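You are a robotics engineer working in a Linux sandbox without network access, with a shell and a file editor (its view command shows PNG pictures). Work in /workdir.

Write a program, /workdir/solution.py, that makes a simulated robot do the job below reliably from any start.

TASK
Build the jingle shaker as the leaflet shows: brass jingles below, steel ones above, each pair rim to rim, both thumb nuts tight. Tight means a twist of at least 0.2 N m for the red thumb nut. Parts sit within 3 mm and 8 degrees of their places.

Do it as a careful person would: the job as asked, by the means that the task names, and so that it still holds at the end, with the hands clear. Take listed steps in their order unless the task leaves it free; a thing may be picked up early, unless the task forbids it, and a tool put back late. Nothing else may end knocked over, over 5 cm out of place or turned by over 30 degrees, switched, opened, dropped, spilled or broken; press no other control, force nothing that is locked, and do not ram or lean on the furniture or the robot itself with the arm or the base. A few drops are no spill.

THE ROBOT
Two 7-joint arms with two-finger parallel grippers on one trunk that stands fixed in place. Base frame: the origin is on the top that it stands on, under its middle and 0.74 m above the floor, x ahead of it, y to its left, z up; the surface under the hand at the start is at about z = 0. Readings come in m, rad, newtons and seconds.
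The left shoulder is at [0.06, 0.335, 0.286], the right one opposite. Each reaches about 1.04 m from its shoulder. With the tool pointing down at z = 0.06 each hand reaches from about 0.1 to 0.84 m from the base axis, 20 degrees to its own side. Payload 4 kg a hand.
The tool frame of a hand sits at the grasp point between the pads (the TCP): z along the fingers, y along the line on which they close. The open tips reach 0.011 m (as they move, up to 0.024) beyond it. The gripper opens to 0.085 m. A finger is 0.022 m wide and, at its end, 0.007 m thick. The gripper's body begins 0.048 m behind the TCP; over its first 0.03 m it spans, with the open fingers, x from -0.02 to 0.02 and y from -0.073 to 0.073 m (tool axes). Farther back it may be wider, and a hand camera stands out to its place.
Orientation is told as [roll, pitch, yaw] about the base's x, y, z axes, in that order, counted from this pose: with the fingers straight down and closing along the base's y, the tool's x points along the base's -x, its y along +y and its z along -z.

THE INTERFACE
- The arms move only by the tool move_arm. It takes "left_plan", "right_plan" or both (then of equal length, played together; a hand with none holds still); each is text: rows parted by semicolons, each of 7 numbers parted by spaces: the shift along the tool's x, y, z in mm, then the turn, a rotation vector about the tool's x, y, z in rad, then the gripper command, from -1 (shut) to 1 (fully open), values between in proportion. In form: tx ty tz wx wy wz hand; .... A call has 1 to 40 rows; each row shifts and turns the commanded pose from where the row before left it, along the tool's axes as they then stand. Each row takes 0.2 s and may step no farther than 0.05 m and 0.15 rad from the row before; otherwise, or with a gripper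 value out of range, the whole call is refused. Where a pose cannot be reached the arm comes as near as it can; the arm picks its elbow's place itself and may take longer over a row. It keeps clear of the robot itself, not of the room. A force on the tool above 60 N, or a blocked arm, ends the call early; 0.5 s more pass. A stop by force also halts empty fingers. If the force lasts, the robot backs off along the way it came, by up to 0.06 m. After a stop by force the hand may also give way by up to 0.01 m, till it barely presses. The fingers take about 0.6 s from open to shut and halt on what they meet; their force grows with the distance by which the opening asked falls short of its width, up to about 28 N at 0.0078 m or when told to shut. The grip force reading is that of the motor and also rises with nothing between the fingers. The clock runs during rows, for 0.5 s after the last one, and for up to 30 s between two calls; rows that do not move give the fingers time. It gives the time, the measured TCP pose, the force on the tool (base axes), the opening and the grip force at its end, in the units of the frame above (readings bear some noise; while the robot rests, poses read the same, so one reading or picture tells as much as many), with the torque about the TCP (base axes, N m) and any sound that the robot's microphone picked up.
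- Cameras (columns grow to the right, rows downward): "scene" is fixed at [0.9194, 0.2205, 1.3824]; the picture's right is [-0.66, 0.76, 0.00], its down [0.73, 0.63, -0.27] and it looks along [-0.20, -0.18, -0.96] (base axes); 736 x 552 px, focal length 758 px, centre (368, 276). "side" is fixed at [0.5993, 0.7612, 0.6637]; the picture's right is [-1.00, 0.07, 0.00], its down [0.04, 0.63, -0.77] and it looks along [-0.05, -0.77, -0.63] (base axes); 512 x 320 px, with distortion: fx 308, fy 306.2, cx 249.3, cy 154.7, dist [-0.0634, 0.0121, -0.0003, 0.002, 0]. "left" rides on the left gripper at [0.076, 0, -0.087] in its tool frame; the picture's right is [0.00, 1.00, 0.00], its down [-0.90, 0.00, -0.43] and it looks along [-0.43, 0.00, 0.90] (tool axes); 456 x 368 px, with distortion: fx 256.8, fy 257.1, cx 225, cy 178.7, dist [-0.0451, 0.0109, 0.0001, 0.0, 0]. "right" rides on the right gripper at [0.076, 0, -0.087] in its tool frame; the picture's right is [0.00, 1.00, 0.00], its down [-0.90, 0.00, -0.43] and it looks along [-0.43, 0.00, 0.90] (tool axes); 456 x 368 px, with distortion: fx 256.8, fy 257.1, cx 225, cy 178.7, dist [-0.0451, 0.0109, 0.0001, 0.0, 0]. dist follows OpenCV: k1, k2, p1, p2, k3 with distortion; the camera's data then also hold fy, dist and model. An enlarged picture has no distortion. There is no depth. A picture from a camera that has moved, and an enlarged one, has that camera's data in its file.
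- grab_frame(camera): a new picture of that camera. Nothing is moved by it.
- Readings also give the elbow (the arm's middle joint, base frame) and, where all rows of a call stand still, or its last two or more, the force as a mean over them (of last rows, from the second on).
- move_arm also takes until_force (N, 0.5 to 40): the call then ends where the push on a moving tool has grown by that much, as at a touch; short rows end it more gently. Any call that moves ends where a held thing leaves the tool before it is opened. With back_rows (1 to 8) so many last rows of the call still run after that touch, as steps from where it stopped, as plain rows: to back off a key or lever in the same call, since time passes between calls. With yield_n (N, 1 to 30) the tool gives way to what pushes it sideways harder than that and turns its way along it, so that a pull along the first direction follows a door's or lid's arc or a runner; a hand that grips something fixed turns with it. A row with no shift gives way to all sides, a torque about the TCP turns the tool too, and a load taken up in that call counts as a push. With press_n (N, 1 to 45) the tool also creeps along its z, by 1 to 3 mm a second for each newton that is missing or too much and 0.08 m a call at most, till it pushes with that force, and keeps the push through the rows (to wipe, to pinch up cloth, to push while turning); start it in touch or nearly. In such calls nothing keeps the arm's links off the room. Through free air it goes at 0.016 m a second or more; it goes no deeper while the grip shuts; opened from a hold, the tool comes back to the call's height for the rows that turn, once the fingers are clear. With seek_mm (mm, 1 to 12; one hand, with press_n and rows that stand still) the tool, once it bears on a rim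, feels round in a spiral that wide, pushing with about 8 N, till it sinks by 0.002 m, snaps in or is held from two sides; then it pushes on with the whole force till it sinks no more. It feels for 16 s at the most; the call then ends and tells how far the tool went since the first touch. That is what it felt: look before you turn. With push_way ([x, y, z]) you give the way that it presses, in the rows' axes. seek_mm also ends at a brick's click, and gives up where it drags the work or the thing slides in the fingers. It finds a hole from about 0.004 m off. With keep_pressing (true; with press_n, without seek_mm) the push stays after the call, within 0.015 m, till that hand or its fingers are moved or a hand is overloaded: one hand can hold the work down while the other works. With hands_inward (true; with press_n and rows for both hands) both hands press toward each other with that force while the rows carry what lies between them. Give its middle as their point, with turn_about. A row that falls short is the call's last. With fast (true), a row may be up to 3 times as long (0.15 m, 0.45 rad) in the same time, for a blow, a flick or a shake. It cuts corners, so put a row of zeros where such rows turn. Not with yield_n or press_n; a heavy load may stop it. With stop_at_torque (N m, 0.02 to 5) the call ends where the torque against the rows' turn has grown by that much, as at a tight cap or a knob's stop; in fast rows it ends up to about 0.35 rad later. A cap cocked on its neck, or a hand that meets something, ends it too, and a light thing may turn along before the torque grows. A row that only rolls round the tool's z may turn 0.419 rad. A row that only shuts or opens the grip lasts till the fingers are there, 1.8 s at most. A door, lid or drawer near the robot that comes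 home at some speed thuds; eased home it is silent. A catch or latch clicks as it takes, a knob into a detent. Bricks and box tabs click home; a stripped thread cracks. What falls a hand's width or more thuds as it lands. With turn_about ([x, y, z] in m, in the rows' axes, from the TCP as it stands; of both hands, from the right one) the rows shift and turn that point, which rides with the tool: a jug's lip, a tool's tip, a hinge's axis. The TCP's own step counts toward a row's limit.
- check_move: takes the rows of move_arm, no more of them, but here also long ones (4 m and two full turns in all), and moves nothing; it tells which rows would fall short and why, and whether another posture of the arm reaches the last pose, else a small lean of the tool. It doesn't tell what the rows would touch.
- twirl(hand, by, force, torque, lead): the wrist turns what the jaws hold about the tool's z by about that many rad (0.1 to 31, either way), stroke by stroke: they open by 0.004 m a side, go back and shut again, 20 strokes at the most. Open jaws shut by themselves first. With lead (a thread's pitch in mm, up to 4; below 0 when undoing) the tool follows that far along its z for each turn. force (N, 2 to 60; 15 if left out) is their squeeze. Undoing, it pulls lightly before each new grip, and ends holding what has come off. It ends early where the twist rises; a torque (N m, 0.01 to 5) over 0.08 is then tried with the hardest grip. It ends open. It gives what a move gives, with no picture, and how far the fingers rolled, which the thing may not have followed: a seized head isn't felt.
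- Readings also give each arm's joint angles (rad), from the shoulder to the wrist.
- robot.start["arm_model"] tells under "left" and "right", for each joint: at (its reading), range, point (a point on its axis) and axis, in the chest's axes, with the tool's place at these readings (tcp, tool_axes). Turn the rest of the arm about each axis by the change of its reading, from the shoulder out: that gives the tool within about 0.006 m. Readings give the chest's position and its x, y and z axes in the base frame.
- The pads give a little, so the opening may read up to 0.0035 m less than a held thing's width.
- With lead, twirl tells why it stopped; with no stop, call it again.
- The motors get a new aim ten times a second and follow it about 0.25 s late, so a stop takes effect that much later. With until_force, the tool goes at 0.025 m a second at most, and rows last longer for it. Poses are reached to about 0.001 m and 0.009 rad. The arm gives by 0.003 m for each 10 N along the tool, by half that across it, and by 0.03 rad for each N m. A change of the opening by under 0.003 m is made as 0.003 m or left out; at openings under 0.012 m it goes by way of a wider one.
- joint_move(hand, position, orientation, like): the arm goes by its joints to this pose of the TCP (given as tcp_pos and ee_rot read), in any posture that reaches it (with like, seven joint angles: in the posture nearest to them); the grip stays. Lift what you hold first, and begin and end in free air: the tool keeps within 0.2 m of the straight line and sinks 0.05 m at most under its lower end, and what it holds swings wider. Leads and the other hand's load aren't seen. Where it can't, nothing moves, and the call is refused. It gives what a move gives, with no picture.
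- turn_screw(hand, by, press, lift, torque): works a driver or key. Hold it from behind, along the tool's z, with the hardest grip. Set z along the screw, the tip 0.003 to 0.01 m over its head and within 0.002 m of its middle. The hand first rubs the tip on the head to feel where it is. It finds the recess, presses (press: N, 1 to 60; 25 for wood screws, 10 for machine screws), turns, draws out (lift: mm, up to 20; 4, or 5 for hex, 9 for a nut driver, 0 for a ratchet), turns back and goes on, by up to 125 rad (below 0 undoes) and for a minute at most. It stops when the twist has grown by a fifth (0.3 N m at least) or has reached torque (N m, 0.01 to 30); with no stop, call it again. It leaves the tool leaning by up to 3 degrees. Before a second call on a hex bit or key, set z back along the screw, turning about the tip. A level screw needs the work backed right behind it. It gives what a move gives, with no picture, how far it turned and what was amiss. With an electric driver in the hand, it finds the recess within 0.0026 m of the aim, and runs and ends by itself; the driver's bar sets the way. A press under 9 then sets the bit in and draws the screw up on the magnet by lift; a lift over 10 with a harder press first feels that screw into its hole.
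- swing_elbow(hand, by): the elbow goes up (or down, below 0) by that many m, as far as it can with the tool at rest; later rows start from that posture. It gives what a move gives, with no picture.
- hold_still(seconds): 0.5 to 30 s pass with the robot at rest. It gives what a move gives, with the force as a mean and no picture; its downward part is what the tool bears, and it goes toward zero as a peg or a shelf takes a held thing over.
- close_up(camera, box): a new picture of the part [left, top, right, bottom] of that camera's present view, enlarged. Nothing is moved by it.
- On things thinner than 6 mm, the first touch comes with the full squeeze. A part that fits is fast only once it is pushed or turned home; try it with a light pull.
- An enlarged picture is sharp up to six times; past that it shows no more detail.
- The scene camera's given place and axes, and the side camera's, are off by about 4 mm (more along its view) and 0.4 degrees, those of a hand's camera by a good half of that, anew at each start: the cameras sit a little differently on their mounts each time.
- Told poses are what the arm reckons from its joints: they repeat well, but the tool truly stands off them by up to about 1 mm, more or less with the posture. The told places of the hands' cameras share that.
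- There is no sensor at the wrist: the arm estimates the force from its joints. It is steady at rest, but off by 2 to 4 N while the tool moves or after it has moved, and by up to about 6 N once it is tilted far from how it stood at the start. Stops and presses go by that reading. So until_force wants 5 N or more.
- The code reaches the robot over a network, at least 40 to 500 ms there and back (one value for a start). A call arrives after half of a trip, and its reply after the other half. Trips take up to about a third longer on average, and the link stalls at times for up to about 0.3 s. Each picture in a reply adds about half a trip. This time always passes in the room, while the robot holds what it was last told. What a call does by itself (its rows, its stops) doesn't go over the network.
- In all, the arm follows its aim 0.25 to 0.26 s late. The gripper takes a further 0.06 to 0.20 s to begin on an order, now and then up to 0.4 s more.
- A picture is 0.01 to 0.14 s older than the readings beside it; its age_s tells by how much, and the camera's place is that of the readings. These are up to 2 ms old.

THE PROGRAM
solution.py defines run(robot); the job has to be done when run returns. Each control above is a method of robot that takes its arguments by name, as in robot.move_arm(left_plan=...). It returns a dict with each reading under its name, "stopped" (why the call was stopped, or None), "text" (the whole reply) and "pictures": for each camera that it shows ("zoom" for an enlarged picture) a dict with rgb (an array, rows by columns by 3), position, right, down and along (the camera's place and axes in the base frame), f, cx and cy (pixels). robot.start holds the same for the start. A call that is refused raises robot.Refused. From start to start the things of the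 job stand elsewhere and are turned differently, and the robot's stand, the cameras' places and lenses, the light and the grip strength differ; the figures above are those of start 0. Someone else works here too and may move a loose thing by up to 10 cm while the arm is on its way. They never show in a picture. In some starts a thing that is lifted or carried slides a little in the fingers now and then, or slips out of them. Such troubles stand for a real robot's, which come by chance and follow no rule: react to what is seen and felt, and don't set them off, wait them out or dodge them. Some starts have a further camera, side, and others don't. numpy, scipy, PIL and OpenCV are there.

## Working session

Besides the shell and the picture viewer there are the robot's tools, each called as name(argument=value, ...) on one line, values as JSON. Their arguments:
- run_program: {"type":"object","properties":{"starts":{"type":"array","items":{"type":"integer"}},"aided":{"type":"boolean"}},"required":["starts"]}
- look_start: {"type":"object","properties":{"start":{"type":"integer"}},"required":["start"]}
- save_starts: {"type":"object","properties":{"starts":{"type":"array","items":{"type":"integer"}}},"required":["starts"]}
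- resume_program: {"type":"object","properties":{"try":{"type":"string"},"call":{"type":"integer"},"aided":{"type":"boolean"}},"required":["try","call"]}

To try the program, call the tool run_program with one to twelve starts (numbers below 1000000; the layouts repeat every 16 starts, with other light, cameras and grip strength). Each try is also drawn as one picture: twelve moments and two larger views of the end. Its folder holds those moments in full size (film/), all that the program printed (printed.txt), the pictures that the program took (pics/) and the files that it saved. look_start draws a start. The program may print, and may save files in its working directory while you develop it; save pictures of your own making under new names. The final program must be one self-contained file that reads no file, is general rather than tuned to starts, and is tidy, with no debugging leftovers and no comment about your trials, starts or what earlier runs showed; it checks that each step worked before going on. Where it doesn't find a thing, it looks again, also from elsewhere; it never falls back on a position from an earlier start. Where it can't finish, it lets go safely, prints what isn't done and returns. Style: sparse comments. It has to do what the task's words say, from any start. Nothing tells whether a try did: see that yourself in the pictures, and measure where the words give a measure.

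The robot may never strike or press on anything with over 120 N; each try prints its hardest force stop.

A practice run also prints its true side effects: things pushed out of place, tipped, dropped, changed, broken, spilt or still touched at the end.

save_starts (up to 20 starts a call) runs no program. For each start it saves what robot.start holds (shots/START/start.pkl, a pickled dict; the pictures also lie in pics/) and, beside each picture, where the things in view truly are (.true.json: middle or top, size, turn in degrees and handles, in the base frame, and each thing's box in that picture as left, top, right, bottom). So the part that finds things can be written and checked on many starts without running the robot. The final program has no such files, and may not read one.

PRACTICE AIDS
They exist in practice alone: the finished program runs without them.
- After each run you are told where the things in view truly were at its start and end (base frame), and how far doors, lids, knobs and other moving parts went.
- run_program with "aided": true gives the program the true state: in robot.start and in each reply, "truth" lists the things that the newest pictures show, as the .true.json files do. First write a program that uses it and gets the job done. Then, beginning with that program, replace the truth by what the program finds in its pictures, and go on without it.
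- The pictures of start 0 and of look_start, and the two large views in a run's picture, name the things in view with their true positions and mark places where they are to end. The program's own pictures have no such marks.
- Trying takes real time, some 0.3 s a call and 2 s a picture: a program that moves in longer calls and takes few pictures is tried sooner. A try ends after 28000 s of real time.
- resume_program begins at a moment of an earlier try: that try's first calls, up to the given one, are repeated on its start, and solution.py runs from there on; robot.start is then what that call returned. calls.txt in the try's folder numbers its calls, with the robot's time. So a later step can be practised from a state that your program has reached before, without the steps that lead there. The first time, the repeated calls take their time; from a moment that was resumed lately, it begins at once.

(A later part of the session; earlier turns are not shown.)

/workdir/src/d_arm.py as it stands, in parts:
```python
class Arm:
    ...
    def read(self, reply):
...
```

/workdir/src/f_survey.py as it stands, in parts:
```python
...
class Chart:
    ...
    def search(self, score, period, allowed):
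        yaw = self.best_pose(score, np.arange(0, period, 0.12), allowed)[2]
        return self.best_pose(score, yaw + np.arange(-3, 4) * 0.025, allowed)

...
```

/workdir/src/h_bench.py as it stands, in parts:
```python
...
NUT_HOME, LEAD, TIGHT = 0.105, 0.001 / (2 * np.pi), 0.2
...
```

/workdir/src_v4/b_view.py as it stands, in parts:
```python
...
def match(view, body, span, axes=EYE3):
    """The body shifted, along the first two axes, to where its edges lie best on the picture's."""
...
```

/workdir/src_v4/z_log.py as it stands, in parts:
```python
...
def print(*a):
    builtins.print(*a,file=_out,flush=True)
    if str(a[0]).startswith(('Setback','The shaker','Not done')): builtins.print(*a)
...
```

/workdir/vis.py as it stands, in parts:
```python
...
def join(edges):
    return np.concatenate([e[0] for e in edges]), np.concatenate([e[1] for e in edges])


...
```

run_program(starts=[74,60,43,36,24,30,0,1,2,3,5,12])

```text
start 74: the program ran to its end; ended at 1773 s after 1110 calls; force stops 0; side effects: none; picture: runs/024_start74/film.png
truly, at the start (base frame, m): shaker frame middle [0.434, 0.04, 0.051], turned -147.0 degrees; brass jingle middle [0.828, -0.12, 0.025], turned -128.0 degrees; brass jingle middle [0.769, -0.073, 0.025], turned -128.0 degrees; brass jingle middle [0.709, -0.026, 0.025], turned -128.0 degrees; brass jingle middle [0.781, -0.18, 0.021], turned -128.0 degrees; brass jingle middle [0.722, -0.133, 0.021], turned -128.0 degrees; brass jingle middle [0.662, -0.085, 0.021], turned -128.0 degrees; shaker spacer middle [0.391, 0.225, 0.013], turned 28.0 degrees; shaker spacer middle [0.372, 0.276, 0.022], turned 89.0 degrees; yellow shaker rail middle [0.213, 0.247, 0.026], turned -131.0 degrees; steel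 jingle middle [0.734, -0.239, 0.025], turned -128.0 degrees; steel jingle middle [0.675, -0.192, 0.025], turned -128.0 degrees; steel jingle middle [0.615, -0.145, 0.025], turned -128.0 degrees; steel jingle middle [0.687, -0.299, 0.021], turned -128.0 degrees; steel jingle middle [0.628, -0.252, 0.021], turned -128.0 degrees; steel jingle middle [0.568, -0.205, 0.021], turned -128.0 degrees
truly, at the end (base frame, m): shaker frame middle [0.423, 0.045, 0.051], turned -150.0 degrees; brass jingle middle [0.414, 0.04, 0.021], turned -129.0 degrees; brass jingle middle [0.463, 0.067, 0.021], turned -142.0 degrees; brass jingle middle [0.511, 0.095, 0.021], turned -148.0 degrees; brass jingle middle [0.414, 0.039, 0.026], turned -146.0 degrees; brass jingle middle [0.462, 0.067, 0.026], turned -129.0 degrees; brass jingle middle [0.511, 0.094, 0.026], turned -128.0 degrees; shaker spacer middle [0.368, 0.014, 0.031], turned 27.0 degrees; shaker spacer middle [0.555, 0.121, 0.067], turned 88.0 degrees; yellow shaker rail middle [0.461, 0.067, 0.049], turned -150.0 degrees; steel jingle middle [0.414, 0.039, 0.057], turned -127.0 degrees; steel jingle middle [0.463, 0.067, 0.057], turned -129.0 degrees; steel jingle middle [0.511, 0.094, 0.057], turned -131.0 degrees; steel jingle middle [0.414, 0.039, 0.062], turned -126.0 degrees; steel jingle middle [0.462, 0.066, 0.062], turned -127.0 degrees; steel jingle middle [0.511, 0.095, 0.062], turned -124.0 degrees
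Setback: the rail does not go on
Setback: the fingers did not close on the nut
The shaker is built and both nuts are tight.

start 60: the program ran to its end; ended at 1452 s after 798 calls; force stops 0; side effects: none; picture: runs/024_start60/film.png
truly, at the start (base frame, m): shaker frame middle [0.457, -0.162, 0.051], turned 173.0 degrees; brass jingle middle [0.628, -0.417, 0.025], turned -177.0 degrees; brass jingle middle [0.624, -0.341, 0.025], turned -177.0 degrees; brass jingle middle [0.62, -0.265, 0.025], turned -177.0 degrees; brass jingle middle [0.552, -0.421, 0.021], turned -177.0 degrees; brass jingle middle [0.548, -0.345, 0.021], turned -177.0 degrees; brass jingle middle [0.544, -0.269, 0.021], turned -177.0 degrees; shaker spacer middle [0.63, 0.082, 0.013], turned 132.0 degrees; shaker spacer middle [0.698, 0.187, 0.013], turned -171.0 degrees; yellow shaker rail middle [0.523, 0.297, 0.026], turned 178.0 degrees; steel jingle middle [0.476, -0.425, 0.025], turned -177.0 degrees; steel jingle middle [0.472, -0.349, 0.025], turned -177.0 degrees; steel jingle middle [0.468, -0.273, 0.025], turned -177.0 degrees; steel jingle middle [0.4, -0.428, 0.021], turned -177.0 degrees; steel jingle middle [0.396, -0.353, 0.021], turned -177.0 degrees; steel jingle middle [0.392, -0.277, 0.021], turned -177.0 degrees
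truly, at the end (base frame, m): shaker frame middle [0.461, -0.159, 0.051], turned 173.0 degrees; brass jingle middle [0.451, -0.158, 0.021], turned -169.0 degrees; brass jingle middle [0.506, -0.165, 0.021], turned -170.0 degrees; brass jingle middle [0.562, -0.172, 0.021], turned 176.0 degrees; brass jingle middle [0.45, -0.158, 0.026], turned -169.0 degrees; brass jingle middle [0.505, -0.166, 0.026], turned -170.0 degrees; brass jingle middle [0.561, -0.173, 0.026], turned -165.0 degrees; shaker spacer middle [0.398, -0.151, 0.031], turned 125.0 degrees; shaker spacer middle [0.612, -0.178, 0.067], turned -175.0 degrees; yellow shaker rail middle [0.505, -0.165, 0.049], turned 173.0 degrees; steel jingle middle [0.45, -0.158, 0.057], turned -175.0 degrees; steel jingle middle [0.505, -0.165, 0.057], turned -169.0 degrees; steel jingle middle [0.561, -0.173, 0.057], turned 176.0 degrees; steel jingle middle [0.451, -0.159, 0.062], turned -170.0 degrees; steel jingle middle [0.505, -0.166, 0.062], turned -169.0 degrees; steel jingle middle [0.561, -0.172, 0.062], turned -169.0 degrees
The shaker is built and both nuts are tight.

start 43: the program ran to its end; ended at 1433 s after 914 calls; force stops 0; side effects: none; picture: runs/024_start43/film.png
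truly, at the start (base frame, m): shaker frame middle [0.553, -0.064, 0.051], turned -7.0 degrees; brass jingle middle [0.669, -0.432, 0.025], turned -173.0 degrees; brass jingle middle [0.66, -0.357, 0.025], turned -173.0 degrees; brass jingle middle [0.651, -0.281, 0.025], turned -173.0 degrees; brass jingle middle [0.593, -0.441, 0.021], turned -173.0 degrees; brass jingle middle [0.584, -0.366, 0.021], turned -173.0 degrees; brass jingle middle [0.575, -0.29, 0.021], turned -173.0 degrees; shaker spacer middle [0.628, 0.003, 0.013], turned -98.0 degrees; shaker spacer middle [0.699, 0.184, 0.022], turned -72.0 degrees; yellow shaker rail middle [0.556, 0.253, 0.026], turned 177.0 degrees; steel jingle middle [0.518, -0.45, 0.025], turned -173.0 degrees; steel jingle middle [0.509, -0.375, 0.025], turned -173.0 degrees; steel jingle middle [0.5, -0.299, 0.025], turned -173.0 degrees; steel jingle middle [0.442, -0.459, 0.021], turned -173.0 degrees; steel jingle middle [0.433, -0.384, 0.021], turned -173.0 degrees; steel jingle middle [0.424, -0.308, 0.021], turned -173.0 degrees
truly, at the end (base frame, m): shaker frame middle [0.555, -0.065, 0.051], turned -9.0 degrees; brass jingle middle [0.566, -0.067, 0.021], turned -167.0 degrees; brass jingle middle [0.511, -0.058, 0.021], turned -166.0 degrees; brass jingle middle [0.455, -0.049, 0.021], turned -166.0 degrees; brass jingle middle [0.566, -0.067, 0.026], turned -166.0 degrees; brass jingle middle [0.51, -0.058, 0.026], turned -164.0 degrees; brass jingle middle [0.455, -0.05, 0.026], turned -168.0 degrees; shaker spacer middle [0.404, -0.042, 0.031], turned -107.0 degrees; shaker spacer middle [0.618, -0.075, 0.067], turned -80.0 degrees; yellow shaker rail middle [0.51, -0.059, 0.049], turned 171.0 degrees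; steel jingle middle [0.566, -0.066, 0.057], turned -168.0 degrees; steel jingle middle [0.51, -0.058, 0.057], turned -167.0 degrees; steel jingle middle [0.455, -0.049, 0.057], turned -167.0 degrees; steel jingle middle [0.566, -0.067, 0.062], turned -169.0 degrees; steel jingle middle [0.511, -0.058, 0.062], turned -171.0 degrees; steel jingle middle [0.455, -0.05, 0.062], turned -167.0 degrees
Setback: the fingers met something at the handle
The shaker is built and both nuts are tight.

start 36: the program ran to its end; ended at 1598 s after 1010 calls; force stops 0; side effects: none; picture: runs/024_start36/film.png
truly, at the start (base frame, m): shaker frame middle [0.56, -0.084, 0.051], turned 3.0 degrees; brass jingle middle [0.673, -0.472, 0.025], turned 172.0 degrees; brass jingle middle [0.683, -0.396, 0.025], turned 172.0 degrees; brass jingle middle [0.694, -0.321, 0.025], turned 172.0 degrees; brass jingle middle [0.598, -0.461, 0.021], turned 172.0 degrees; brass jingle middle [0.608, -0.386, 0.021], turned 172.0 degrees; brass jingle middle [0.618, -0.311, 0.021], turned 172.0 degrees; shaker spacer middle [0.634, 0.039, 0.013], turned 140.0 degrees; shaker spacer middle [0.695, 0.193, 0.022], turned 97.0 degrees; yellow shaker rail middle [0.541, 0.29, 0.026], turned -179.0 degrees; steel jingle middle [0.523, -0.451, 0.025], turned 172.0 degrees; steel jingle middle [0.533, -0.376, 0.025], turned 172.0 degrees; steel jingle middle [0.543, -0.3, 0.025], turned 172.0 degrees; steel jingle middle [0.447, -0.441, 0.021], turned 172.0 degrees; steel jingle middle [0.458, -0.365, 0.021], turned 172.0 degrees; steel jingle middle [0.468, -0.29, 0.021], turned 172.0 degrees
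truly, at the end (base frame, m): shaker frame middle [0.564, -0.085, 0.051], turned 2.0 degrees; brass jingle middle [0.576, -0.085, 0.021], turned 175.0 degrees; brass jingle middle [0.52, -0.086, 0.021], turned 168.0 degrees; brass jingle middle [0.463, -0.088, 0.021], turned 170.0 degrees; brass jingle middle [0.576, -0.085, 0.026], turned 176.0 degrees; brass jingle middle [0.52, -0.087, 0.026], turned 180.0 degrees; brass jingle middle [0.464, -0.088, 0.026], turned 178.0 degrees; shaker spacer middle [0.628, -0.083, 0.031], turned 141.0 degrees; shaker spacer middle [0.412, -0.089, 0.067], turned 98.0 degrees; yellow shaker rail middle [0.52, -0.086, 0.049], turned -178.0 degrees; steel jingle middle [0.576, -0.086, 0.057], turned 175.0 degrees; steel jingle middle [0.52, -0.087, 0.057], turned 172.0 degrees; steel jingle middle [0.464, -0.088, 0.057], turned 173.0 degrees; steel jingle middle [0.576, -0.085, 0.062], turned 176.0 degrees; steel jingle middle [0.52, -0.087, 0.062], turned 171.0 degrees; steel jingle middle [0.463, -0.089, 0.062], turned 171.0 degrees
Setback: stopped in row 6 (right hand): the held thing left the tool; the commanded pose is now the measured one
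Setback: the fingers did not close on the spacer
Setback: the fingers did not close on the spacer
Setback: stopped in row 6 (left hand): the held thing left the tool; the commanded pose is now the measured one
The shaker is built and both nuts are tight.

start 24: the program ran to its end; ended at 1474 s after 933 calls; force stops 0; side effects: none; picture: runs/024_start24/film.png
truly, at the start (base frame, m): shaker frame middle [0.534, -0.028, 0.051], turned -15.0 degrees; brass jingle middle [0.706, -0.35, 0.025], turned -178.0 degrees; brass jingle middle [0.703, -0.274, 0.025], turned -178.0 degrees; brass jingle middle [0.7, -0.198, 0.025], turned -178.0 degrees; brass jingle middle [0.63, -0.353, 0.021], turned -178.0 degrees; brass jingle middle [0.627, -0.277, 0.021], turned -178.0 degrees; brass jingle middle [0.624, -0.201, 0.021], turned -178.0 degrees; shaker spacer middle [0.526, 0.184, 0.01], turned -174.0 degrees; shaker spacer middle [0.628, 0.286, 0.022], turned -175.0 degrees; yellow shaker rail middle [0.514, 0.334, 0.026], turned -175.0 degrees; steel jingle middle [0.554, -0.356, 0.025], turned -178.0 degrees; steel jingle middle [0.551, -0.28, 0.025], turned -178.0 degrees; steel jingle middle [0.548, -0.204, 0.025], turned -178.0 degrees; steel jingle middle [0.478, -0.359, 0.021], turned -178.0 degrees; steel jingle middle [0.475, -0.283, 0.021], turned -178.0 degrees; steel jingle middle [0.472, -0.207, 0.021], turned -178.0 degrees
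truly, at the end (base frame, m): shaker frame middle [0.535, -0.028, 0.051], turned -16.0 degrees; brass jingle middle [0.492, -0.016, 0.021], turned -178.0 degrees; brass jingle middle [0.546, -0.031, 0.021], turned -178.0 degrees; brass jingle middle [0.438, -0.001, 0.021], turned -175.0 degrees; brass jingle middle [0.546, -0.031, 0.026], turned -178.0 degrees; brass jingle middle [0.491, -0.016, 0.026], turned -179.0 degrees; brass jingle middle [0.438, 0.0, 0.026], turned 175.0 degrees; shaker spacer middle [0.388, 0.013, 0.031], turned -99.0 degrees; shaker spacer middle [0.596, -0.045, 0.067], turned -175.0 degrees; yellow shaker rail middle [0.492, -0.016, 0.049], turned 164.0 degrees; steel jingle middle [0.545, -0.031, 0.057], turned -176.0 degrees; steel jingle middle [0.491, -0.016, 0.057], turned -169.0 degrees; steel jingle middle [0.438, -0.001, 0.057], turned -177.0 degrees; steel jingle middle [0.545, -0.031, 0.062], turned -176.0 degrees; steel jingle middle [0.492, -0.016, 0.062], turned -178.0 degrees; steel jingle middle [0.438, -0.001, 0.062], turned -178.0 degrees
Setback: stopped in row 6 (left hand): the held thing left the tool; the commanded pose is now the measured one
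Setback: the fingers met something at the handle
The shaker is built and both nuts are tight.

start 30: the program ran to its end; ended at 1328 s after 897 calls; force stops 0; side effects: none; picture: runs/024_start30/film.png
truly, at the start (base frame, m): shaker frame middle [0.539, 0.029, 0.051], turned 9.0 degrees; brass jingle middle [0.653, -0.408, 0.025], turned 172.0 degrees; brass jingle middle [0.663, -0.333, 0.025], turned 172.0 degrees; brass jingle middle [0.673, -0.258, 0.025], turned 172.0 degrees; brass jingle middle [0.577, -0.398, 0.021], turned 172.0 degrees; brass jingle middle [0.587, -0.323, 0.021], turned 172.0 degrees; brass jingle middle [0.597, -0.248, 0.021], turned 172.0 degrees; shaker spacer middle [0.625, 0.145, 0.013], turned 23.0 degrees; shaker spacer middle [0.678, 0.286, 0.01], turned -88.0 degrees; yellow shaker rail middle [0.495, 0.379, 0.026], turned -176.0 degrees; steel jingle middle [0.502, -0.388, 0.025], turned 172.0 degrees; steel jingle middle [0.512, -0.313, 0.025], turned 172.0 degrees; steel jingle middle [0.522, -0.238, 0.025], turned 172.0 degrees; steel jingle middle [0.427, -0.378, 0.021], turned 172.0 degrees; steel jingle middle [0.437, -0.303, 0.021], turned 172.0 degrees; steel jingle middle [0.447, -0.228, 0.021], turned 172.0 degrees
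truly, at the end (base frame, m): shaker frame middle [0.542, 0.029, 0.051], turned 7.0 degrees; brass jingle middle [0.552, 0.031, 0.021], turned 179.0 degrees; brass jingle middle [0.498, 0.023, 0.021], turned 163.0 degrees; brass jingle middle [0.442, 0.016, 0.021], turned 163.0 degrees; brass jingle middle [0.553, 0.031, 0.026], turned 163.0 degrees; brass jingle middle [0.498, 0.023, 0.026], turned 165.0 degrees; brass jingle middle [0.441, 0.016, 0.026], turned 161.0 degrees; shaker spacer middle [0.604, 0.038, 0.031], turned 14.0 degrees; shaker spacer middle [0.604, 0.038, 0.067], turned -56.0 degrees; yellow shaker rail middle [0.497, 0.023, 0.049], turned -172.0 degrees; steel jingle middle [0.553, 0.031, 0.057], turned 178.0 degrees; steel jingle middle [0.497, 0.024, 0.057], turned 164.0 degrees; steel jingle middle [0.442, 0.016, 0.057], turned 165.0 degrees; steel jingle middle [0.553, 0.031, 0.062], turned 178.0 degrees; steel jingle middle [0.497, 0.023, 0.062], turned 179.0 degrees; steel jingle middle [0.442, 0.016, 0.062], turned 179.0 degrees
Setback: the right arm did not get where it was sent
The shaker is built and both nuts are tight.

start 0: the program ran to its end; ended at 2943 s after 1644 calls; force stops 1, the hardest at 60 N; side effects: sh nut on the floor; picture: runs/024_start0/film.png
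truly, at the start (base frame, m): shaker frame middle [0.533, -0.049, 0.051], turned -34.0 degrees; brass jingle middle [0.696, -0.418, 0.025], turned -178.0 degrees; brass jingle middle [0.693, -0.342, 0.025], turned -178.0 degrees; brass jingle middle [0.69, -0.266, 0.025], turned -178.0 degrees; brass jingle middle [0.62, -0.421, 0.021], turned -178.0 degrees; brass jingle middle [0.617, -0.345, 0.021], turned -178.0 degrees; brass jingle middle [0.614, -0.269, 0.021], turned -178.0 degrees; shaker spacer middle [0.548, 0.11, 0.013], turned 4.0 degrees; shaker spacer middle [0.622, 0.264, 0.022], turned -173.0 degrees; yellow shaker rail middle [0.506, 0.308, 0.026], turned -173.0 degrees; steel jingle middle [0.544, -0.424, 0.025], turned -178.0 degrees; steel jingle middle [0.541, -0.348, 0.025], turned -178.0 degrees; steel jingle middle [0.538, -0.272, 0.025], turned -178.0 degrees; steel jingle middle [0.468, -0.427, 0.021], turned -178.0 degrees; steel jingle middle [0.465, -0.351, 0.021], turned -178.0 degrees; steel jingle middle [0.462, -0.275, 0.021], turned -178.0 degrees
truly, at the end (base frame, m): shaker frame middle [0.537, -0.051, 0.051], turned -34.0 degrees; brass jingle middle [0.499, -0.025, 0.021], turned 157.0 degrees; brass jingle middle [0.546, -0.057, 0.021], turned 108.0 degrees; brass jingle middle [0.452, 0.005, 0.021], turned -177.0 degrees; brass jingle middle [0.499, -0.026, 0.026], turned -177.0 degrees; brass jingle middle [0.546, -0.057, 0.026], turned -97.0 degrees; brass jingle middle [0.452, 0.005, 0.026], turned -179.0 degrees; shaker spacer middle [0.589, -0.086, 0.031], turned -127.0 degrees; shaker spacer middle [0.409, 0.035, 0.067], turned 170.0 degrees; yellow shaker rail middle [0.499, -0.026, 0.049], turned 146.0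 degrees; steel jingle middle [0.546, -0.057, 0.057], turned -172.0 degrees; steel jingle middle [0.499, -0.025, 0.057], turned -159.0 degrees; steel jingle middle [0.452, 0.004, 0.057], turned 175.0 degrees; steel jingle middle [0.499, -0.026, 0.062], turned 178.0 degrees; steel jingle middle [0.452, 0.005, 0.062], turned 179.0 degrees; steel jingle middle [0.545, -0.056, 0.062], turned -21.0 degrees
Setback: the cup slipped out
Setback: the cup slipped out
Setback: the dome slipped out
Setback: the fingers slid over the dome
Setback: stopped in row 3 (right hand): the held thing left the tool; the commanded pose is now the measured one
Setback: the fingers slid over the dome
Setback: stopped in row 3 (right hand): the held thing left the tool; the commanded pose is now the measured one
Setback: stopped in row 6 (left hand): the held thing left the tool; the commanded pose is now the measured one
Setback: the spacer slipped out
Setback: the fingers did not close on the spacer
Setback: stopped in row 4 (left hand): the held thing left the tool; the commanded pose is now the measured one
Setback: the cup slipped out
Setback: the cup slipped out
Setback: the dome slipped out
Setback: the dome slipped out
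Setback: stopped in row 4 (right hand): the held thing left the tool; the commanded pose is now the measured one
Setback: the spacer slipped out
Setback: the spacer slipped out
Setback: the rail slipped out
Setback: the nut slipped out
Setback: the nut slipped out
Setback: no red nut is to be found
Setback: no red nut is to be found
Setback: no red nut is to be found
Setback: no red nut is to be found
Setback: no red nut is to be found
Setback: no red nut is to be found
Not done. Parts not put on: red nut. Nuts not tight: 2.

start 1: the program ran to its end; ended at 2906 s after 1338 calls; force stops 0; side effects: sh spacer on the floor; picture: runs/024_start1/film.png
truly, at the start (base frame, m): shaker frame middle [0.494, -0.003, 0.051], turned -160.0 degrees; brass jingle middle [0.649, -0.476, 0.025], turned 172.0 degrees; brass jingle middle [0.66, -0.401, 0.025], turned 172.0 degrees; brass jingle middle [0.671, -0.326, 0.025], turned 172.0 degrees; brass jingle middle [0.574, -0.465, 0.021], turned 172.0 degrees; brass jingle middle [0.585, -0.39, 0.021], turned 172.0 degrees; brass jingle middle [0.596, -0.315, 0.021], turned 172.0 degrees; shaker spacer middle [0.604, 0.183, 0.022], turned 101.0 degrees; shaker spacer middle [0.667, 0.229, 0.022], turned 72.0 degrees; yellow shaker rail middle [0.512, 0.291, 0.026], turned -179.0 degrees; steel jingle middle [0.499, -0.455, 0.025], turned 172.0 degrees; steel jingle middle [0.51, -0.379, 0.025], turned 172.0 degrees; steel jingle middle [0.521, -0.304, 0.025], turned 172.0 degrees; steel jingle middle [0.424, -0.444, 0.021], turned 172.0 degrees; steel jingle middle [0.434, -0.369, 0.021], turned 172.0 degrees; steel jingle middle [0.445, -0.293, 0.021], turned 172.0 degrees
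truly, at the end (base frame, m): shaker frame middle [0.495, -0.002, 0.051], turned -161.0 degrees; brass jingle middle [0.538, 0.014, 0.021], turned 174.0 degrees; brass jingle middle [0.59, 0.032, 0.021], turned 175.0 degrees; brass jingle middle [0.484, -0.005, 0.026], turned 66.0 degrees; brass jingle middle [0.485, -0.004, 0.021], turned 126.0 degrees; brass jingle middle [0.59, 0.032, 0.026], turned -128.0 degrees; brass jingle middle [0.538, 0.013, 0.026], turned 159.0 degrees; shaker spacer middle [0.435, -0.023, 0.031], turned 114.0 degrees; shaker spacer middle [0.64, 0.049, 0.067], turned 78.0 degrees; yellow shaker rail middle [0.538, 0.013, 0.049], turned -161.0 degrees; steel jingle middle [0.485, -0.004, 0.057], turned 179.0 degrees; steel jingle middle [0.537, 0.014, 0.057], turned 123.0 degrees; steel jingle middle [0.591, 0.032, 0.057], turned 173.0 degrees; steel jingle middle [0.484, -0.006, 0.062], turned 180.0 degrees; steel jingle middle [0.538, 0.013, 0.062], turned 177.0 degrees; steel jingle middle [0.59, 0.032, 0.062], turned 176.0 degrees
Setback: the cup slipped out
Setback: the dome slipped out
Setback: stopped in row 3 (right hand): the held thing left the tool; the commanded pose is now the measured one
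Setback: the dome slipped out
Setback: stopped in row 3 (right hand): the held thing left the tool; the commanded pose is now the measured one
Setback: the dome slipped out
Setback: the dome slipped out
Setback: the spacer is not where it was
Setback: the spacer slipped out
Setback: the rail slipped out
Setback: the cup slipped out
Setback: the cup slipped out
Setback: the spacer slipped out
Setback: no black spacer is to be found
Setback: no black spacer is to be found
Setback: no black spacer is to be found
Setback: the left arm did not get where it was sent
Setback: the left arm did not get where it was sent
Setback: no black spacer is to be found
Not done. Parts not put on: black spacer, green rail, red nut, red nut. Nuts not tight: 2.

start 2: the program ran to its end; ended at 2229 s after 1127 calls; force stops 0; side effects: none; picture: runs/024_start2/film.png
truly, at the start (base frame, m): shaker frame middle [0.488, -0.049, 0.051], turned 93.0 degrees; brass jingle middle [0.669, -0.439, 0.025], turned 179.0 degrees; brass jingle middle [0.67, -0.363, 0.025], turned 179.0 degrees; brass jingle middle [0.67, -0.287, 0.025], turned 179.0 degrees; brass jingle middle [0.593, -0.438, 0.021], turned 179.0 degrees; brass jingle middle [0.594, -0.362, 0.021], turned 179.0 degrees; brass jingle middle [0.594, -0.286, 0.021], turned 179.0 degrees; shaker spacer middle [0.648, 0.065, 0.013], turned 114.0 degrees; shaker spacer middle [0.7, 0.336, 0.01], turned 97.0 degrees; yellow shaker rail middle [0.521, 0.293, 0.026], turned -176.0 degrees; steel jingle middle [0.517, -0.437, 0.025], turned 179.0 degrees; steel jingle middle [0.518, -0.361, 0.025], turned 179.0 degrees; steel jingle middle [0.518, -0.285, 0.025], turned 179.0 degrees; steel jingle middle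 [0.441, -0.436, 0.021], turned 179.0 degrees; steel jingle middle [0.442, -0.36, 0.021], turned 179.0 degrees; steel jingle middle [0.442, -0.284, 0.021], turned 179.0 degrees
truly, at the end (base frame, m): shaker frame middle [0.486, -0.048, 0.051], turned 94.0 degrees; brass jingle middle [0.489, -0.091, 0.021], turned -133.0 degrees; brass jingle middle [0.493, -0.148, 0.026], turned -102.0 degrees; brass jingle middle [0.493, -0.148, 0.021], turned 105.0 degrees; brass jingle middle [0.484, -0.037, 0.026], turned -151.0 degrees; brass jingle middle [0.489, -0.092, 0.026], turned 149.0 degrees; brass jingle middle [0.485, -0.036, 0.021], turned -100.0 degrees; shaker spacer middle [0.481, 0.015, 0.031], turned 112.0 degrees; shaker spacer middle [0.481, 0.016, 0.067], turned -12.0 degrees; yellow shaker rail middle [0.489, -0.092, 0.049], turned 94.0 degrees; steel jingle middle [0.485, -0.036, 0.057], turned 152.0 degrees; steel jingle middle [0.49, -0.093, 0.057], turned 127.0 degrees; steel jingle middle [0.492, -0.148, 0.057], turned 157.0 degrees; steel jingle middle [0.485, -0.036, 0.062], turned 161.0 degrees; steel jingle middle [0.489, -0.092, 0.062], turned -177.0 degrees; steel jingle middle [0.494, -0.148, 0.062], turned 134.0 degrees
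Setback: the cup slipped out
Setback: the cup slipped out
Setback: the dome slipped out
Setback: the dome slipped out
Setback: the dome slipped out
Setback: the spacer slipped out
Setback: the rail slipped out
Setback: the cup slipped out
Setback: the dome slipped out
Setback: the rail slipped out
Setback: stopped in row 1 (left hand): the held thing left the tool; the commanded pose is now the measured one
Setback: the nut slipped out
The shaker is built and both nuts are tight.

start 3: the program ran to its end; ended at 2104 s after 1193 calls; force stops 0; side effects: none; picture: runs/024_start3/film.png
truly, at the start (base frame, m): shaker frame middle [0.456, -0.059, 0.051], turned 171.0 degrees; brass jingle middle [0.569, -0.421, 0.025], turned 171.0 degrees; brass jingle middle [0.581, -0.346, 0.025], turned 171.0 degrees; brass jingle middle [0.594, -0.271, 0.025], turned 171.0 degrees; brass jingle middle [0.494, -0.409, 0.021], turned 171.0 degrees; brass jingle middle [0.506, -0.334, 0.021], turned 171.0 degrees; brass jingle middle [0.519, -0.259, 0.021], turned 171.0 degrees; shaker spacer middle [0.588, 0.114, 0.013], turned -113.0 degrees; shaker spacer middle [0.655, 0.215, 0.022], turned -39.0 degrees; yellow shaker rail middle [0.529, 0.305, 0.026], turned 175.0 degrees; steel jingle middle [0.419, -0.396, 0.025], turned 171.0 degrees; steel jingle middle [0.431, -0.321, 0.025], turned 171.0 degrees; steel jingle middle [0.444, -0.246, 0.025], turned 171.0 degrees; steel jingle middle [0.344, -0.384, 0.021], turned 171.0 degrees; steel jingle middle [0.356, -0.309, 0.021], turned 171.0 degrees; steel jingle middle [0.369, -0.234, 0.021], turned 171.0 degrees
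truly, at the end (base frame, m): shaker frame middle [0.458, -0.057, 0.051], turned 171.0 degrees; brass jingle middle [0.447, -0.055, 0.021], turned 176.0 degrees; brass jingle middle [0.503, -0.063, 0.021], turned 176.0 degrees; brass jingle middle [0.558, -0.073, 0.021], turned 177.0 degrees; brass jingle middle [0.503, -0.064, 0.026], turned 176.0 degrees; brass jingle middle [0.557, -0.072, 0.026], turned 171.0 degrees; brass jingle middle [0.447, -0.056, 0.026], turned 173.0 degrees; shaker spacer middle [0.395, -0.048, 0.031], turned -121.0 degrees; shaker spacer middle [0.396, -0.047, 0.067], turned -45.0 degrees; yellow shaker rail middle [0.503, -0.064, 0.049], turned 171.0 degrees; steel jingle middle [0.503, -0.064, 0.057], turned 138.0 degrees; steel jingle middle [0.558, -0.073, 0.057], turned 175.0 degrees; steel jingle middle [0.558, -0.073, 0.062], turned -167.0 degrees; steel jingle middle [0.448, -0.055, 0.057], turned 122.0 degrees; steel jingle middle [0.448, -0.055, 0.062], turned 31.0 degrees; steel jingle middle [0.502, -0.064, 0.062], turned 176.0 degrees
Setback: the dome slipped out
Setback: the spacer slipped out
Setback: the cup slipped out
Setback: the cup slipped out
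Setback: the dome slipped out
Setback: stopped in row 6 (left hand): the held thing left the tool; the commanded pose is now the measured one
Setback: the rail slipped out
Setback: the nut slipped out
Setback: no red nut is to be found
Setback: no red nut is to be found
Setback: no red nut is to be found
Setback: no red nut is to be found
Setback: no red nut is to be found
Setback: no red nut is to be found
Setback: no red nut is to be found
Not done. Parts not put on: red nut. Nuts not tight: 2.

start 5: the program ran to its end; ended at 1545 s after 1018 calls; force stops 0; side effects: none; picture: runs/024_start5/film.png
truly, at the start (base frame, m): shaker frame middle [0.477, -0.148, 0.051], turned -175.0 degrees; brass jingle middle [0.641, -0.471, 0.025], turned 172.0 degrees; brass jingle middle [0.651, -0.395, 0.025], turned 172.0 degrees; brass jingle middle [0.662, -0.32, 0.025], turned 172.0 degrees; brass jingle middle [0.566, -0.46, 0.021], turned 172.0 degrees; brass jingle middle [0.576, -0.385, 0.021], turned 172.0 degrees; brass jingle middle [0.587, -0.31, 0.021], turned 172.0 degrees; shaker spacer middle [0.555, 0.161, 0.022], turned -62.0 degrees; shaker spacer middle [0.66, 0.231, 0.022], turned 179.0 degrees; yellow shaker rail middle [0.55, 0.289, 0.026], turned 179.0 degrees; steel jingle middle [0.49, -0.45, 0.025], turned 172.0 degrees; steel jingle middle [0.501, -0.374, 0.025], turned 172.0 degrees; steel jingle middle [0.511, -0.299, 0.025], turned 172.0 degrees; steel jingle middle [0.415, -0.439, 0.021], turned 172.0 degrees; steel jingle middle [0.426, -0.364, 0.021], turned 172.0 degrees; steel jingle middle [0.436, -0.289, 0.021], turned 172.0 degrees
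truly, at the end (base frame, m): shaker frame middle [0.478, -0.148, 0.051], turned -174.0 degrees; brass jingle middle [0.467, -0.15, 0.021], turned 178.0 degrees; brass jingle middle [0.523, -0.144, 0.021], turned 171.0 degrees; brass jingle middle [0.578, -0.139, 0.021], turned 176.0 degrees; brass jingle middle [0.467, -0.149, 0.026], turned -176.0 degrees; brass jingle middle [0.522, -0.144, 0.026], turned 176.0 degrees; brass jingle middle [0.577, -0.139, 0.026], turned 177.0 degrees; shaker spacer middle [0.415, -0.155, 0.031], turned -56.0 degrees; shaker spacer middle [0.415, -0.154, 0.067], turned -175.0 degrees; yellow shaker rail middle [0.522, -0.144, 0.049], turned -174.0 degrees; steel jingle middle [0.467, -0.15, 0.057], turned 179.0 degrees; steel jingle middle [0.522, -0.144, 0.057], turned -129.0 degrees; steel jingle middle [0.578, -0.139, 0.057], turned 176.0 degrees; steel jingle middle [0.467, -0.149, 0.062], turned 179.0 degrees; steel jingle middle [0.577, -0.138, 0.062], turned 176.0 degrees; steel jingle middle [0.523, -0.144, 0.062], turned 162.0 degrees
Setback: the cup slipped out
Setback: the rail slipped out
Setback: the cup slipped out
Setback: the dome slipped out
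Setback: the spacer slipped out
Setback: the rail slipped out
Setback: the nut slipped out
Setback: the nut slipped out
Setback: no red nut is to be found
The shaker is built and both nuts are tight.

start 12: the program ran to its end; ended at 969 s after 560 calls; force stops 0; side effects: none; picture: runs/024_start12/film.png
truly, at the start (base frame, m): shaker frame middle [0.457, -0.162, 0.051], turned 173.0 degrees; brass jingle middle [0.628, -0.417, 0.025], turned -177.0 degrees; brass jingle middle [0.624, -0.341, 0.025], turned -177.0 degrees; brass jingle middle [0.62, -0.265, 0.025], turned -177.0 degrees; brass jingle middle [0.552, -0.421, 0.021], turned -177.0 degrees; brass jingle middle [0.548, -0.345, 0.021], turned -177.0 degrees; brass jingle middle [0.544, -0.269, 0.021], turned -177.0 degrees; shaker spacer middle [0.63, 0.082, 0.013], turned 132.0 degrees; shaker spacer middle [0.698, 0.187, 0.013], turned -171.0 degrees; yellow shaker rail middle [0.523, 0.297, 0.026], turned 178.0 degrees; steel jingle middle [0.476, -0.425, 0.025], turned -177.0 degrees; steel jingle middle [0.472, -0.349, 0.025], turned -177.0 degrees; steel jingle middle [0.468, -0.273, 0.025], turned -177.0 degrees; steel jingle middle [0.4, -0.428, 0.021], turned -177.0 degrees; steel jingle middle [0.396, -0.353, 0.021], turned -177.0 degrees; steel jingle middle [0.392, -0.277, 0.021], turned -177.0 degrees
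truly, at the end (base frame, m): shaker frame middle [0.457, -0.162, 0.051], turned 173.0 degrees; brass jingle middle [0.502, -0.167, 0.026], turned 151.0 degrees; brass jingle middle [0.503, -0.167, 0.021], turned 177.0 degrees; brass jingle middle [0.558, -0.173, 0.021], turned -161.0 degrees; brass jingle middle [0.447, -0.161, 0.021], turned -115.0 degrees; brass jingle middle [0.446, -0.16, 0.026], turned -179.0 degrees; brass jingle middle [0.557, -0.174, 0.026], turned -167.0 degrees; shaker spacer middle [0.395, -0.155, 0.031], turned 126.0 degrees; shaker spacer middle [0.698, 0.187, 0.013], turned -171.0 degrees; yellow shaker rail middle [0.532, 0.115, 0.016], turned -172.0 degrees; steel jingle middle [0.476, -0.424, 0.025], turned -177.0 degrees; steel jingle middle [0.472, -0.349, 0.025], turned -177.0 degrees; steel jingle middle [0.468, -0.273, 0.025], turned -177.0 degrees; steel jingle middle [0.4, -0.428, 0.021], turned -177.0 degrees; steel jingle middle [0.396, -0.352, 0.021], turned -177.0 degrees; steel jingle middle [0.392, -0.277, 0.021], turned -177.0 degrees
Setback: the cup slipped out
Setback: the dome slipped out
Setback: the spacer slipped out
Setback: the rail slipped out
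Setback: the fingers did not close on the rail
Setback: the rail is not where it was
Setback: the rail is not where it was
Setback: the left arm did not get where it was sent
Setback: the left arm did not get where it was sent
Setback: the rail is not where it was
Not done. Parts not put on: yellow rail, steel cup, steel cup, steel cup, steel dome, steel dome, steel dome, black spacer, black spacer, green rail, red nut, red nut. Nuts not tight: 2.
```

```bash
cd /workdir; cat > rep2.py <<'E'
import sys,glob,re,os
import numpy as np
# compact per-run report
for d in sorted(sum([glob.glob('/workdir/runs/%03d_*'%int(a)) for a in sys.argv[1:]],[])):
    L=open(d+'/log.txt').read().splitlines(); gaps=[]; eds=[]; lean=[]; tight=False; out=[]
    for i,l in enumerate(L):
        tight|=l.startswith('=== TIGHT')
        m=re.search(r'ed (\d+) gap (-?\d+)',l)
        if m: gaps.append((int(m[2]),i+1)); eds+=[(int(m[1]),i+1)]*(not tight)
        m=re.search(r"the (\w+ [\w ]+) leant on ([\w ]+), up to (\d+)",l)
        if m: lean.append((i+1,m[1],int(m[3])))
        m=re.search(r'travel .* cost (\S+)',l)
        if m and float(m[1])>8: out.append('%d:travel %s'%(i+1,m[1]))
        if re.match('NOT ON|STUCK|Traceback',l): out.append('%d:%s'%(i+1,l[:6]))
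        if l.startswith('Setback') and not any('NOTE DROP' in x for x in L[i-3:i]): out.append('%d:%s'%(i+1,'SLIP' if 'left the tool' in l else l[13:50]))
    print('==',d.split('/')[-1],L[-1][:20],'gap',min(gaps),'ed',max(eds),'swings',sum(l.startswith('  elbow') for l in L)//2,'lean',lean[:4],len(lean)); print('    ','; '.join(out))
E
python rep2.py 24
```

```text
== 024_start0 Not done. Parts not  gap (43, 1465) ed (102, 765) swings 16 lean [] 0
     396:fingers slid over the dome; 420:SLIP; 447:fingers slid over the dome; 474:SLIP; 545:SLIP; 686:fingers did not close on the spacer; 838:SLIP; 1285:SLIP; 1873:ed nut is to be found; 1902:ed nut is to be found; 1931:ed nut is to be found; 1962:ed nut is to be found; 1991:ed nut is to be found; 2020:ed nut is to be found
== 024_start1 Not done. Parts not  gap (21, 1466) ed (137, 2) swings 10 lean [] 0
     310:SLIP; 445:SLIP; 645:spacer is not where it was; 1268:lack spacer is to be found; 1342:lack spacer is to be found; 1422:lack spacer is to be found; 1462:travel 43.8; 1469:travel 968.6; 1471:left arm did not get where it was sen; 1472:travel 72.8; 1542:travel 460.1; 1546:left arm did not get where it was sen; 1547:travel 45.4; 1596:travel 187.3; 1604:travel 71.8; 1647:lack spacer is to be found
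== 024_start12 Not done. Parts not  gap (41, 367) ed (154, 2) swings 4 lean [] 0
     567:fingers did not close on the rail; 592:rail is not where it was; 616:rail is not where it was; 635:left arm did not get where it was sen; 656:left arm did not get where it was sen; 682:rail is not where it was
== 024_start2 The shaker is built  gap (35, 1212) ed (89, 1061) swings 7 lean [] 0
     1150:SLIP
== 024_start24 The shaker is built  gap (33, 400) ed (93, 2) swings 5 lean [] 0
     672:SLIP; 1025:fingers met something at the handle
== 024_start3 Not done. Parts not  gap (29, 510) ed (192, 2) swings 16 lean [] 0
     978:SLIP; 1083:NOT ON; 1235:ed nut is to be found; 1272:ed nut is to be found; 1309:ed nut is to be found; 1346:ed nut is to be found; 1383:ed nut is to be found; 1420:ed nut is to be found; 1459:ed nut is to be found
== 024_start30 The shaker is built  gap (40, 486) ed (145, 1) swings 7 lean [] 0
     759:NOT ON; 809:NOT ON; 968:travel 185.7; 971:right arm did not get where it was se; 1002:travel 17.8; 1050:travel 17.8
== 024_start36 The shaker is built  gap (36, 681) ed (151, 2) swings 7 lean [(1152, 'left wrist', 15)] 1
     10:travel 8.7; 689:SLIP; 728:fingers did not close on the spacer; 761:fingers did not close on the spacer; 894:SLIP; 955:NOT ON; 1150:travel 50.6; 1196:travel 71.6
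== 024_start43 The shaker is built  gap (26, 849) ed (103, 370) swings 6 lean [] 0
     987:fingers met something at the handle
== 024_start5 The shaker is built  gap (19, 822) ed (105, 1208) swings 13 lean [] 0
     1136:ed nut is to be found
== 024_start60 The shaker is built  gap (27, 747) ed (130, 2) swings 5 lean [] 0
     10:travel 8.3; 736:travel 18.5; 793:travel 10.1; 840:travel 12.0
== 024_start74 The shaker is built  gap (17, 755) ed (130, 1) swings 9 lean [] 0
     380:NOT ON; 398:NOT ON; 420:NOT ON; 438:NOT ON; 747:travel 64.1; 758:travel 9.3; 776:NOT ON; 797:NOT ON; 815:NOT ON; 835:NOT ON; 853:NOT ON; 873:NOT ON; 875:rail does not go on; 933:NOT ON; 1024:fingers did not close on the nut
```

```bash
cd /workdir && cat > lg.sh <<'E'
#!/bin/bash
# lg.sh RUN START from to
sed -n "$3,$4p" /workdir/runs/$(printf %03d $1)_start$2/log.txt | sed -E -e 's/\] \[[-0-9 ]*\] F/] F/' -e 's/ Tz [-0-9.]* / /' -e 's/  +/ /g' -e 's/\[ /[/g' | cut -c1-${5:-190}
E
chmod +x lg.sh; ./lg.sh 24 36 1130 1155; echo; ./lg.sh 24 30 955 972; echo;  ./lg.sh 24 24 1015 1025; echo; ./lg.sh 24 43 980 987
```

```text
 l 1418.3 [0.4063 -0.0858 0.1231] e [1.6 0.7 0.4] F [2.6 -2.4 0.6] w 0.0364 0.0 q [1.1 0.6 0.2 1.9 0.2 0.4 -0.7] ed 24 gap 109 
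 l 1419.5 [0.4061 -0.0862 0.1426] e [1.4 0.3 0.4] F [0.5 0.3 -0.1] w 0.0364 0.0 q [1.1 0.5 0.2 1.8 0.2 0.4 -0.7] ed 22 gap 111 
=== TIGHTEN t 1419.5
stances [(5.9, 'left', 'handle'), (8.4, 'left', 'nut'), (9.4, 'right', 'nut')]
 travel left [0.529 -0.0959 0.2015] cost 0.0 1
 l 1421.3 [0.5306 -0.0955 0.2015] e [1.6 0.4 -0. ] F [1.4 -2. -0.7] w 0.0563 0.1 q [0.7 0.8 -0.1 1.1 0.1 1.2 0. ] ed 20 gap 107 
 l 1422.3 [0.5294 -0.0961 0.2021] e [0.4 -0.2 0.6] F [0.8 -0.6 -1.6] w 0.0563 0.0 q [0.7 0.8 -0.1 1.1 0.1 1.1 -0. ] ed 20 gap 107 
 FIT sight_frame #201 frame None score 0.80 [520.5 -86.6 -0. ] d [1.8 -0.9 0. ] tilt 0.0 yaw 1.49
stances [(5.9, 'left', 'handle'), (8.4, 'left', 'nut'), (9.4, 'right', 'nut')]
 travel left [0.47 0.42 0.39] cost 0.0 1
 l 1425.4 [0.4979 0.1815 0.3042] e [0.7 -0.4 1.2] F [2.5 -0.1 -0.3] w 0.0563 0.0 q [0.3 0.3 0. 1.5 -0. 1.3 -0. ] ed 2 gap 126 
 l 1428.1 [0.4711 0.4202 0.3911] e [1.1 0.2 1.1] F [0.5 -1.2 0.5] w 0.0563 0.0 q [-0.1 0.3 0.2 1.3 -0.1 1.6 0.1] ed 15 gap 129 
 travel right [0.711 -0.0817 0.0568] cost 0.0 1
 r 1430.7 [0.6018 -0.2363 0.2546] e [0.2 -0.8 0.1] F [0.2 0.5 1. ] w 0.0535 0.1 q [0. 0.6 -0.3 1.3 0.2 1.2 -0.4] ed 37 gap 94 
 r 1432.4 [0.7104 -0.0821 0.14 ] e [-0.6 -0.4 -1.5] F [0.6 1.1 0.8] w 0.0535 0.0 q [0.3 1. -0.2 0.9 0.3 1.1 -0.5] ed 32 gap 59 
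 r 1437.2 [0.7106 -0.0821 0.0557] e [-0.4 -0.4 -1.1] F [-0.1 0.7 1.3] w 0.0535 0.1 q [0.3 1. -0.2 1. 0.3 0.9 -0.5] ed 31 gap 50 
 r 1438.1 [0.7106 -0.0821 0.0557] e [-0.4 -0.4 -1.1] F [-0.3 0.7 1.2] w 0.0535 0.1 q [0.3 1. -0.2 1. 0.3 0.9 -0.5] ed 31 gap 50 
 r 1439.1 [0.7113 -0.0817 0.0433] e [0.3 -0. -1.5] F [0.2 0.1 2.7] w 0.0535 0.0 q [0.3 1.1 -0.2 1. 0.3 0.9 -0.5] ed 31 gap 49 
 r 1440.9 [0.7107 -0.0822 0.0262] e [-0.3 -0.5 -0.6] F [-0.2 1.1 0.6] w 0.0535 0.1 q [0.3 1.1 -0.2 1. 0.3 0.9 -0.5] ed 31 gap 47 
 r 1442.5 [0.7108 -0.0823 0.0263] e [-0.2 -0.6 -0.5] F [-0.5 0.8 0.9] w 0.028 32.7 q [0.3 1.1 -0.2 1. 0.3 0.9 -0.5] ed 30 gap 47 
 travel left [0.4126 -0.0894 0.1541] cost 50.6 6
 l 1444.7 [0.4396 0.145 0.2629] e [0.4 -0.7 -0.2] F [1.4 -0.5 -1.3] w 0.0395 0.2 q [0.4 0.3 -0.1 1.6 0. 1.2 -0.2] ed 9 gap 126 
 l 1447.6 [0.413 -0.088 0.1537] e [0.4 1.4 -0.4] F [2.5 -0.3 -1.1] w 0.0395 0.0 q [0.7 0.7 -0.2 1.4 0.2 1.1 -0.2] ed 39 gap 108 {'the left wrist leant on something, up to 15 N': ''}
 l 1448.6 [0.4129 -0.088 0.1537] e [0.3 1.4 -0.4] F [2.4 -0.4 -1.2] w 0.0395 0.1 q [0.7 0.7 -0.2 1.4 0.2 1.1 -0.2] ed 38 gap 108 
 FIT nut #202 nut red score 0.93 [411.9 -90.4 110.5] d [-0.6 -1. 0. ] tilt 0.3 
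 l 1449.9 [0.4124 -0.0896 0.1419] e [0.5 0.8 -0.2] F [0.7 -2.7 -0.6] w 0.0395 0.0 q [0.7 0.7 -0.2 1.4 0.2 1.1 -0.2] ed 39 gap 107 

 travel right [0.47 -0.42 0.39] cost 0.0 1
 r 1101.7 [0.4903 -0.2245 0.3091] e [-1.1 -0.6 -0.8] F [0.4 -0.4 -0.5] w 0.0559 0.0 q [0.4 0.3 0.2 1.5 -0.1 1.4 0. ] ed 14 gap 69 
 r 1103.5 [0.4686 -0.4205 0.3888] e [-1.4 -0.5 -1.2] F [0. 0.4 -1. ] w 0.0559 0.1 q [0. 0.2 0.4 1.3 -0.1 1.6 0.1] ed 25 gap 72 
 travel left [0.6865 0.0491 0.0568] cost 0.0 1
 l 1105.4 [0.5965 0.203 0.245 ] e [0.2 -0.6 -0. ] F [0.8 1.1 -3. ] w 0.0545 0.1 q [0.6 0.6 0.6 1.3 -0.3 1.2 -0.2] ed 80 gap 106 
 elbow 0.0803 [0.5965 0.203 0.245 ]
 elbow 0.0654 [0.5963 0.2035 0.2446]
 l 1108.4 [0.6868 0.0486 0.1411] e [0.3 -0.5 -0.4] F [0.7 0.4 1.1] w 0.0545 0.0 q [0.7 0.9 0.5 1. -0.3 1.1 -0.4] ed 61 gap 84 
 l 1112.4 [0.6865 0.0492 0.0565] e [-0. 0.1 -0.3] F [0.9 0.4 -1.3] w 0.0545 0.1 q [0.7 1. 0.4 1.1 -0.3 0.9 -0.4] ed 64 gap 77 
 l 1113.3 [0.6867 0.0493 0.0574] e [0.2 0.2 0.6] F [0.8 0.3 -1.2] w 0.0545 0.2 q [0.7 1. 0.4 1.1 -0.3 0.9 -0.4] ed 63 gap 78 
 l 1114.3 [0.6864 0.0486 0.044 ] e [-0.1 -0.5 -0.8] F [-1. 1.1 -1. ] w 0.0545 0.1 q [0.7 1.1 0.4 1.1 -0.3 0.9 -0.4] ed 64 gap 76 
 l 1116.1 [0.6864 0.0487 0.0262] e [-0.1 -0.4 -0.6] F [1.1 1.9 -2.2] w 0.0545 0.0 q [0.7 1.1 0.4 1.1 -0.3 0.9 -0.4] ed 64 gap 75 
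 l 1117.6 [0.6865 0.0488 0.0265] e [-0. -0.3 -0.3] F [1.6 1.3 -1.6] w 0.0281 21.7 q [0.7 1.1 0.4 1.1 -0.3 0.9 -0.4] ed 64 gap 75 
 travel right [0.3905 0.0103 0.1544] cost 185.7 6
 r 1120.4 [0.424 -0.1695 0.2521] e [0.5 -0.5 -0.4] F [0.4 -1. -2.3] w 0.0389 0.1 q [0.5 0.3 0.1 1.7 -0. 1.1 0.1] ed 6 gap 70 
 r 1125.3 [0.3951 -0.007 0.1638] e [4.6 -17.3 9.4] F [1.2 -2.1 -1.7] w 0.0389 0.1 q [0.1 0.9 -1.3 1.6 0.9 1.4 -0.7] ed 254 gap 60 
Setback: the right arm did not get where it was sent
 l 1127.7 [0.6865 0.0488 0.0264] e [-0. -0.3 -0.4] F [1.1 1.3 -2.3] w 0.0368 0.1 q [0.7 1.1 0.4 1.1 -0.3 0.9 -0.4] ed 64 gap 75 

 travel left [0.47 0.42 0.39] cost 0.0 1
 l 1273.5 [0.4898 0.2272 0.3096] e [0.2 0.1 -0.3] F [-0.9 -1.9 -0.4] w 0.0564 0.0 q [0.4 0.3 0.2 1.5 -0.1 1.4 0. ] ed 17 gap 82 
 l 1275.3 [0.4701 0.4208 0.3892] e [0.1 0.8 -0.8] F [-1.2 -2.7 0.6] w 0.0564 0.0 q [0.1 0.3 0.4 1.3 -0.1 1.6 0.1] ed 32 gap 84 
 travel right [0.6747 -0.0672 0.0568] cost 0.0 1
 r 1277.2 [0.5827 -0.2258 0.2538] e [0.9 1.8 -0.7] F [0.2 0.5 0.1] w 0.0543 0.0 q [0.1 0.5 -0.2 1.4 0.2 1.2 -0.6] ed 25 gap 108 
 r 1279.0 [0.6746 -0.0669 0.141 ] e [-0.1 0.3 -0.5] F [-1.4 -1.5 -0.8] w 0.0543 0.1 q [0.4 0.9 -0.1 1. 0.2 1.1 -0.8] ed 18 gap 92 
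 r 1283.0 [0.6743 -0.0669 0.0562] e [-0.4 0.3 -0.6] F [0.1 0. 0.9] w 0.0543 0.1 q [0.4 1. -0.1 1.1 0.2 0.9 -0.9] ed 17 gap 88 
 r 1284.0 [0.6743 -0.0668 0.0567] e [-0.4 0.4 -0.1] F [0.1 0. 0.8] w 0.0543 0.1 q [0.4 1. -0.1 1.1 0.2 0.9 -0.9] ed 16 gap 88 
 r 1285.2 [0.6737 -0.0672 0.0442] e [-1. -0. -0.6] F [0.1 0.1 0. ] w 0.0543 0.0 q [0.4 1. -0.1 1.1 0.2 0.9 -0.9] ed 16 gap 87 
 r 1287.3 [0.674 -0.0659 0.0335] e [-0.7 1.3 6.7] F [0. -0.7 0.5] w 0.0543 0.1 q [0.4 1. -0.1 1.1 0.2 0.9 -0.9] ed 15 gap 87 stopped in row 6 (right hand): the force on the tool changed by a
Setback: the fingers met something at the handle

 travel right [0.6987 -0.0859 0.0568] cost 0.1 1
 r 1233.3 [0.5958 -0.2391 0.2551] e [0.8 -1.4 0.7] F [-0.4 0.8 -1.7] w 0.0543 0.1 q [0.2 0.5 -0. 1.3 0. 1.2 -0.4] ed 4 gap 43 
 r 1235.2 [0.6984 -0.086 0.1399] e [-0.3 -0.1 -1.6] F [0.2 1.2 -1.5] w 0.0543 0.0 q [0.4 0.9 0. 1. 0.1 1.1 -0.6] ed 3 gap 32 
 r 1239.3 [0.6983 -0.0865 0.0557] e [-0.4 -0.6 -1.1] F [0.8 1. -0.9] w 0.0543 0.1 q [0.4 1. 0. 1.1 0.1 0.9 -0.6] ed 3 gap 28 
 r 1241.2 [0.698 -0.0853 0.0553] e [-0.7 0.6 -1.5] F [0.6 0. -1.7] w 0.0543 0.0 q [0.4 1. 0. 1.1 0.1 0.9 -0.6] ed 2 gap 28 
 r 1242.2 [0.6985 -0.0855 0.0438] e [-0.2 0.4 -1. ] F [-0.4 1. -0.1] w 0.0543 0.1 q [0.4 1. 0. 1.1 0.1 0.9 -0.6] ed 3 gap 27 
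 r 1244.4 [0.6976 -0.0848 0.0333] e [-1.1 1.1 6.5] F [0.4 1.5 -0.3] w 0.0543 0.0 q [0.4 1. 0. 1.1 0.1 0.9 -0.6] ed 2 gap 26 stopped in row 6 (right hand): the force on the tool changed by as
Setback: the fingers met something at the handle
```

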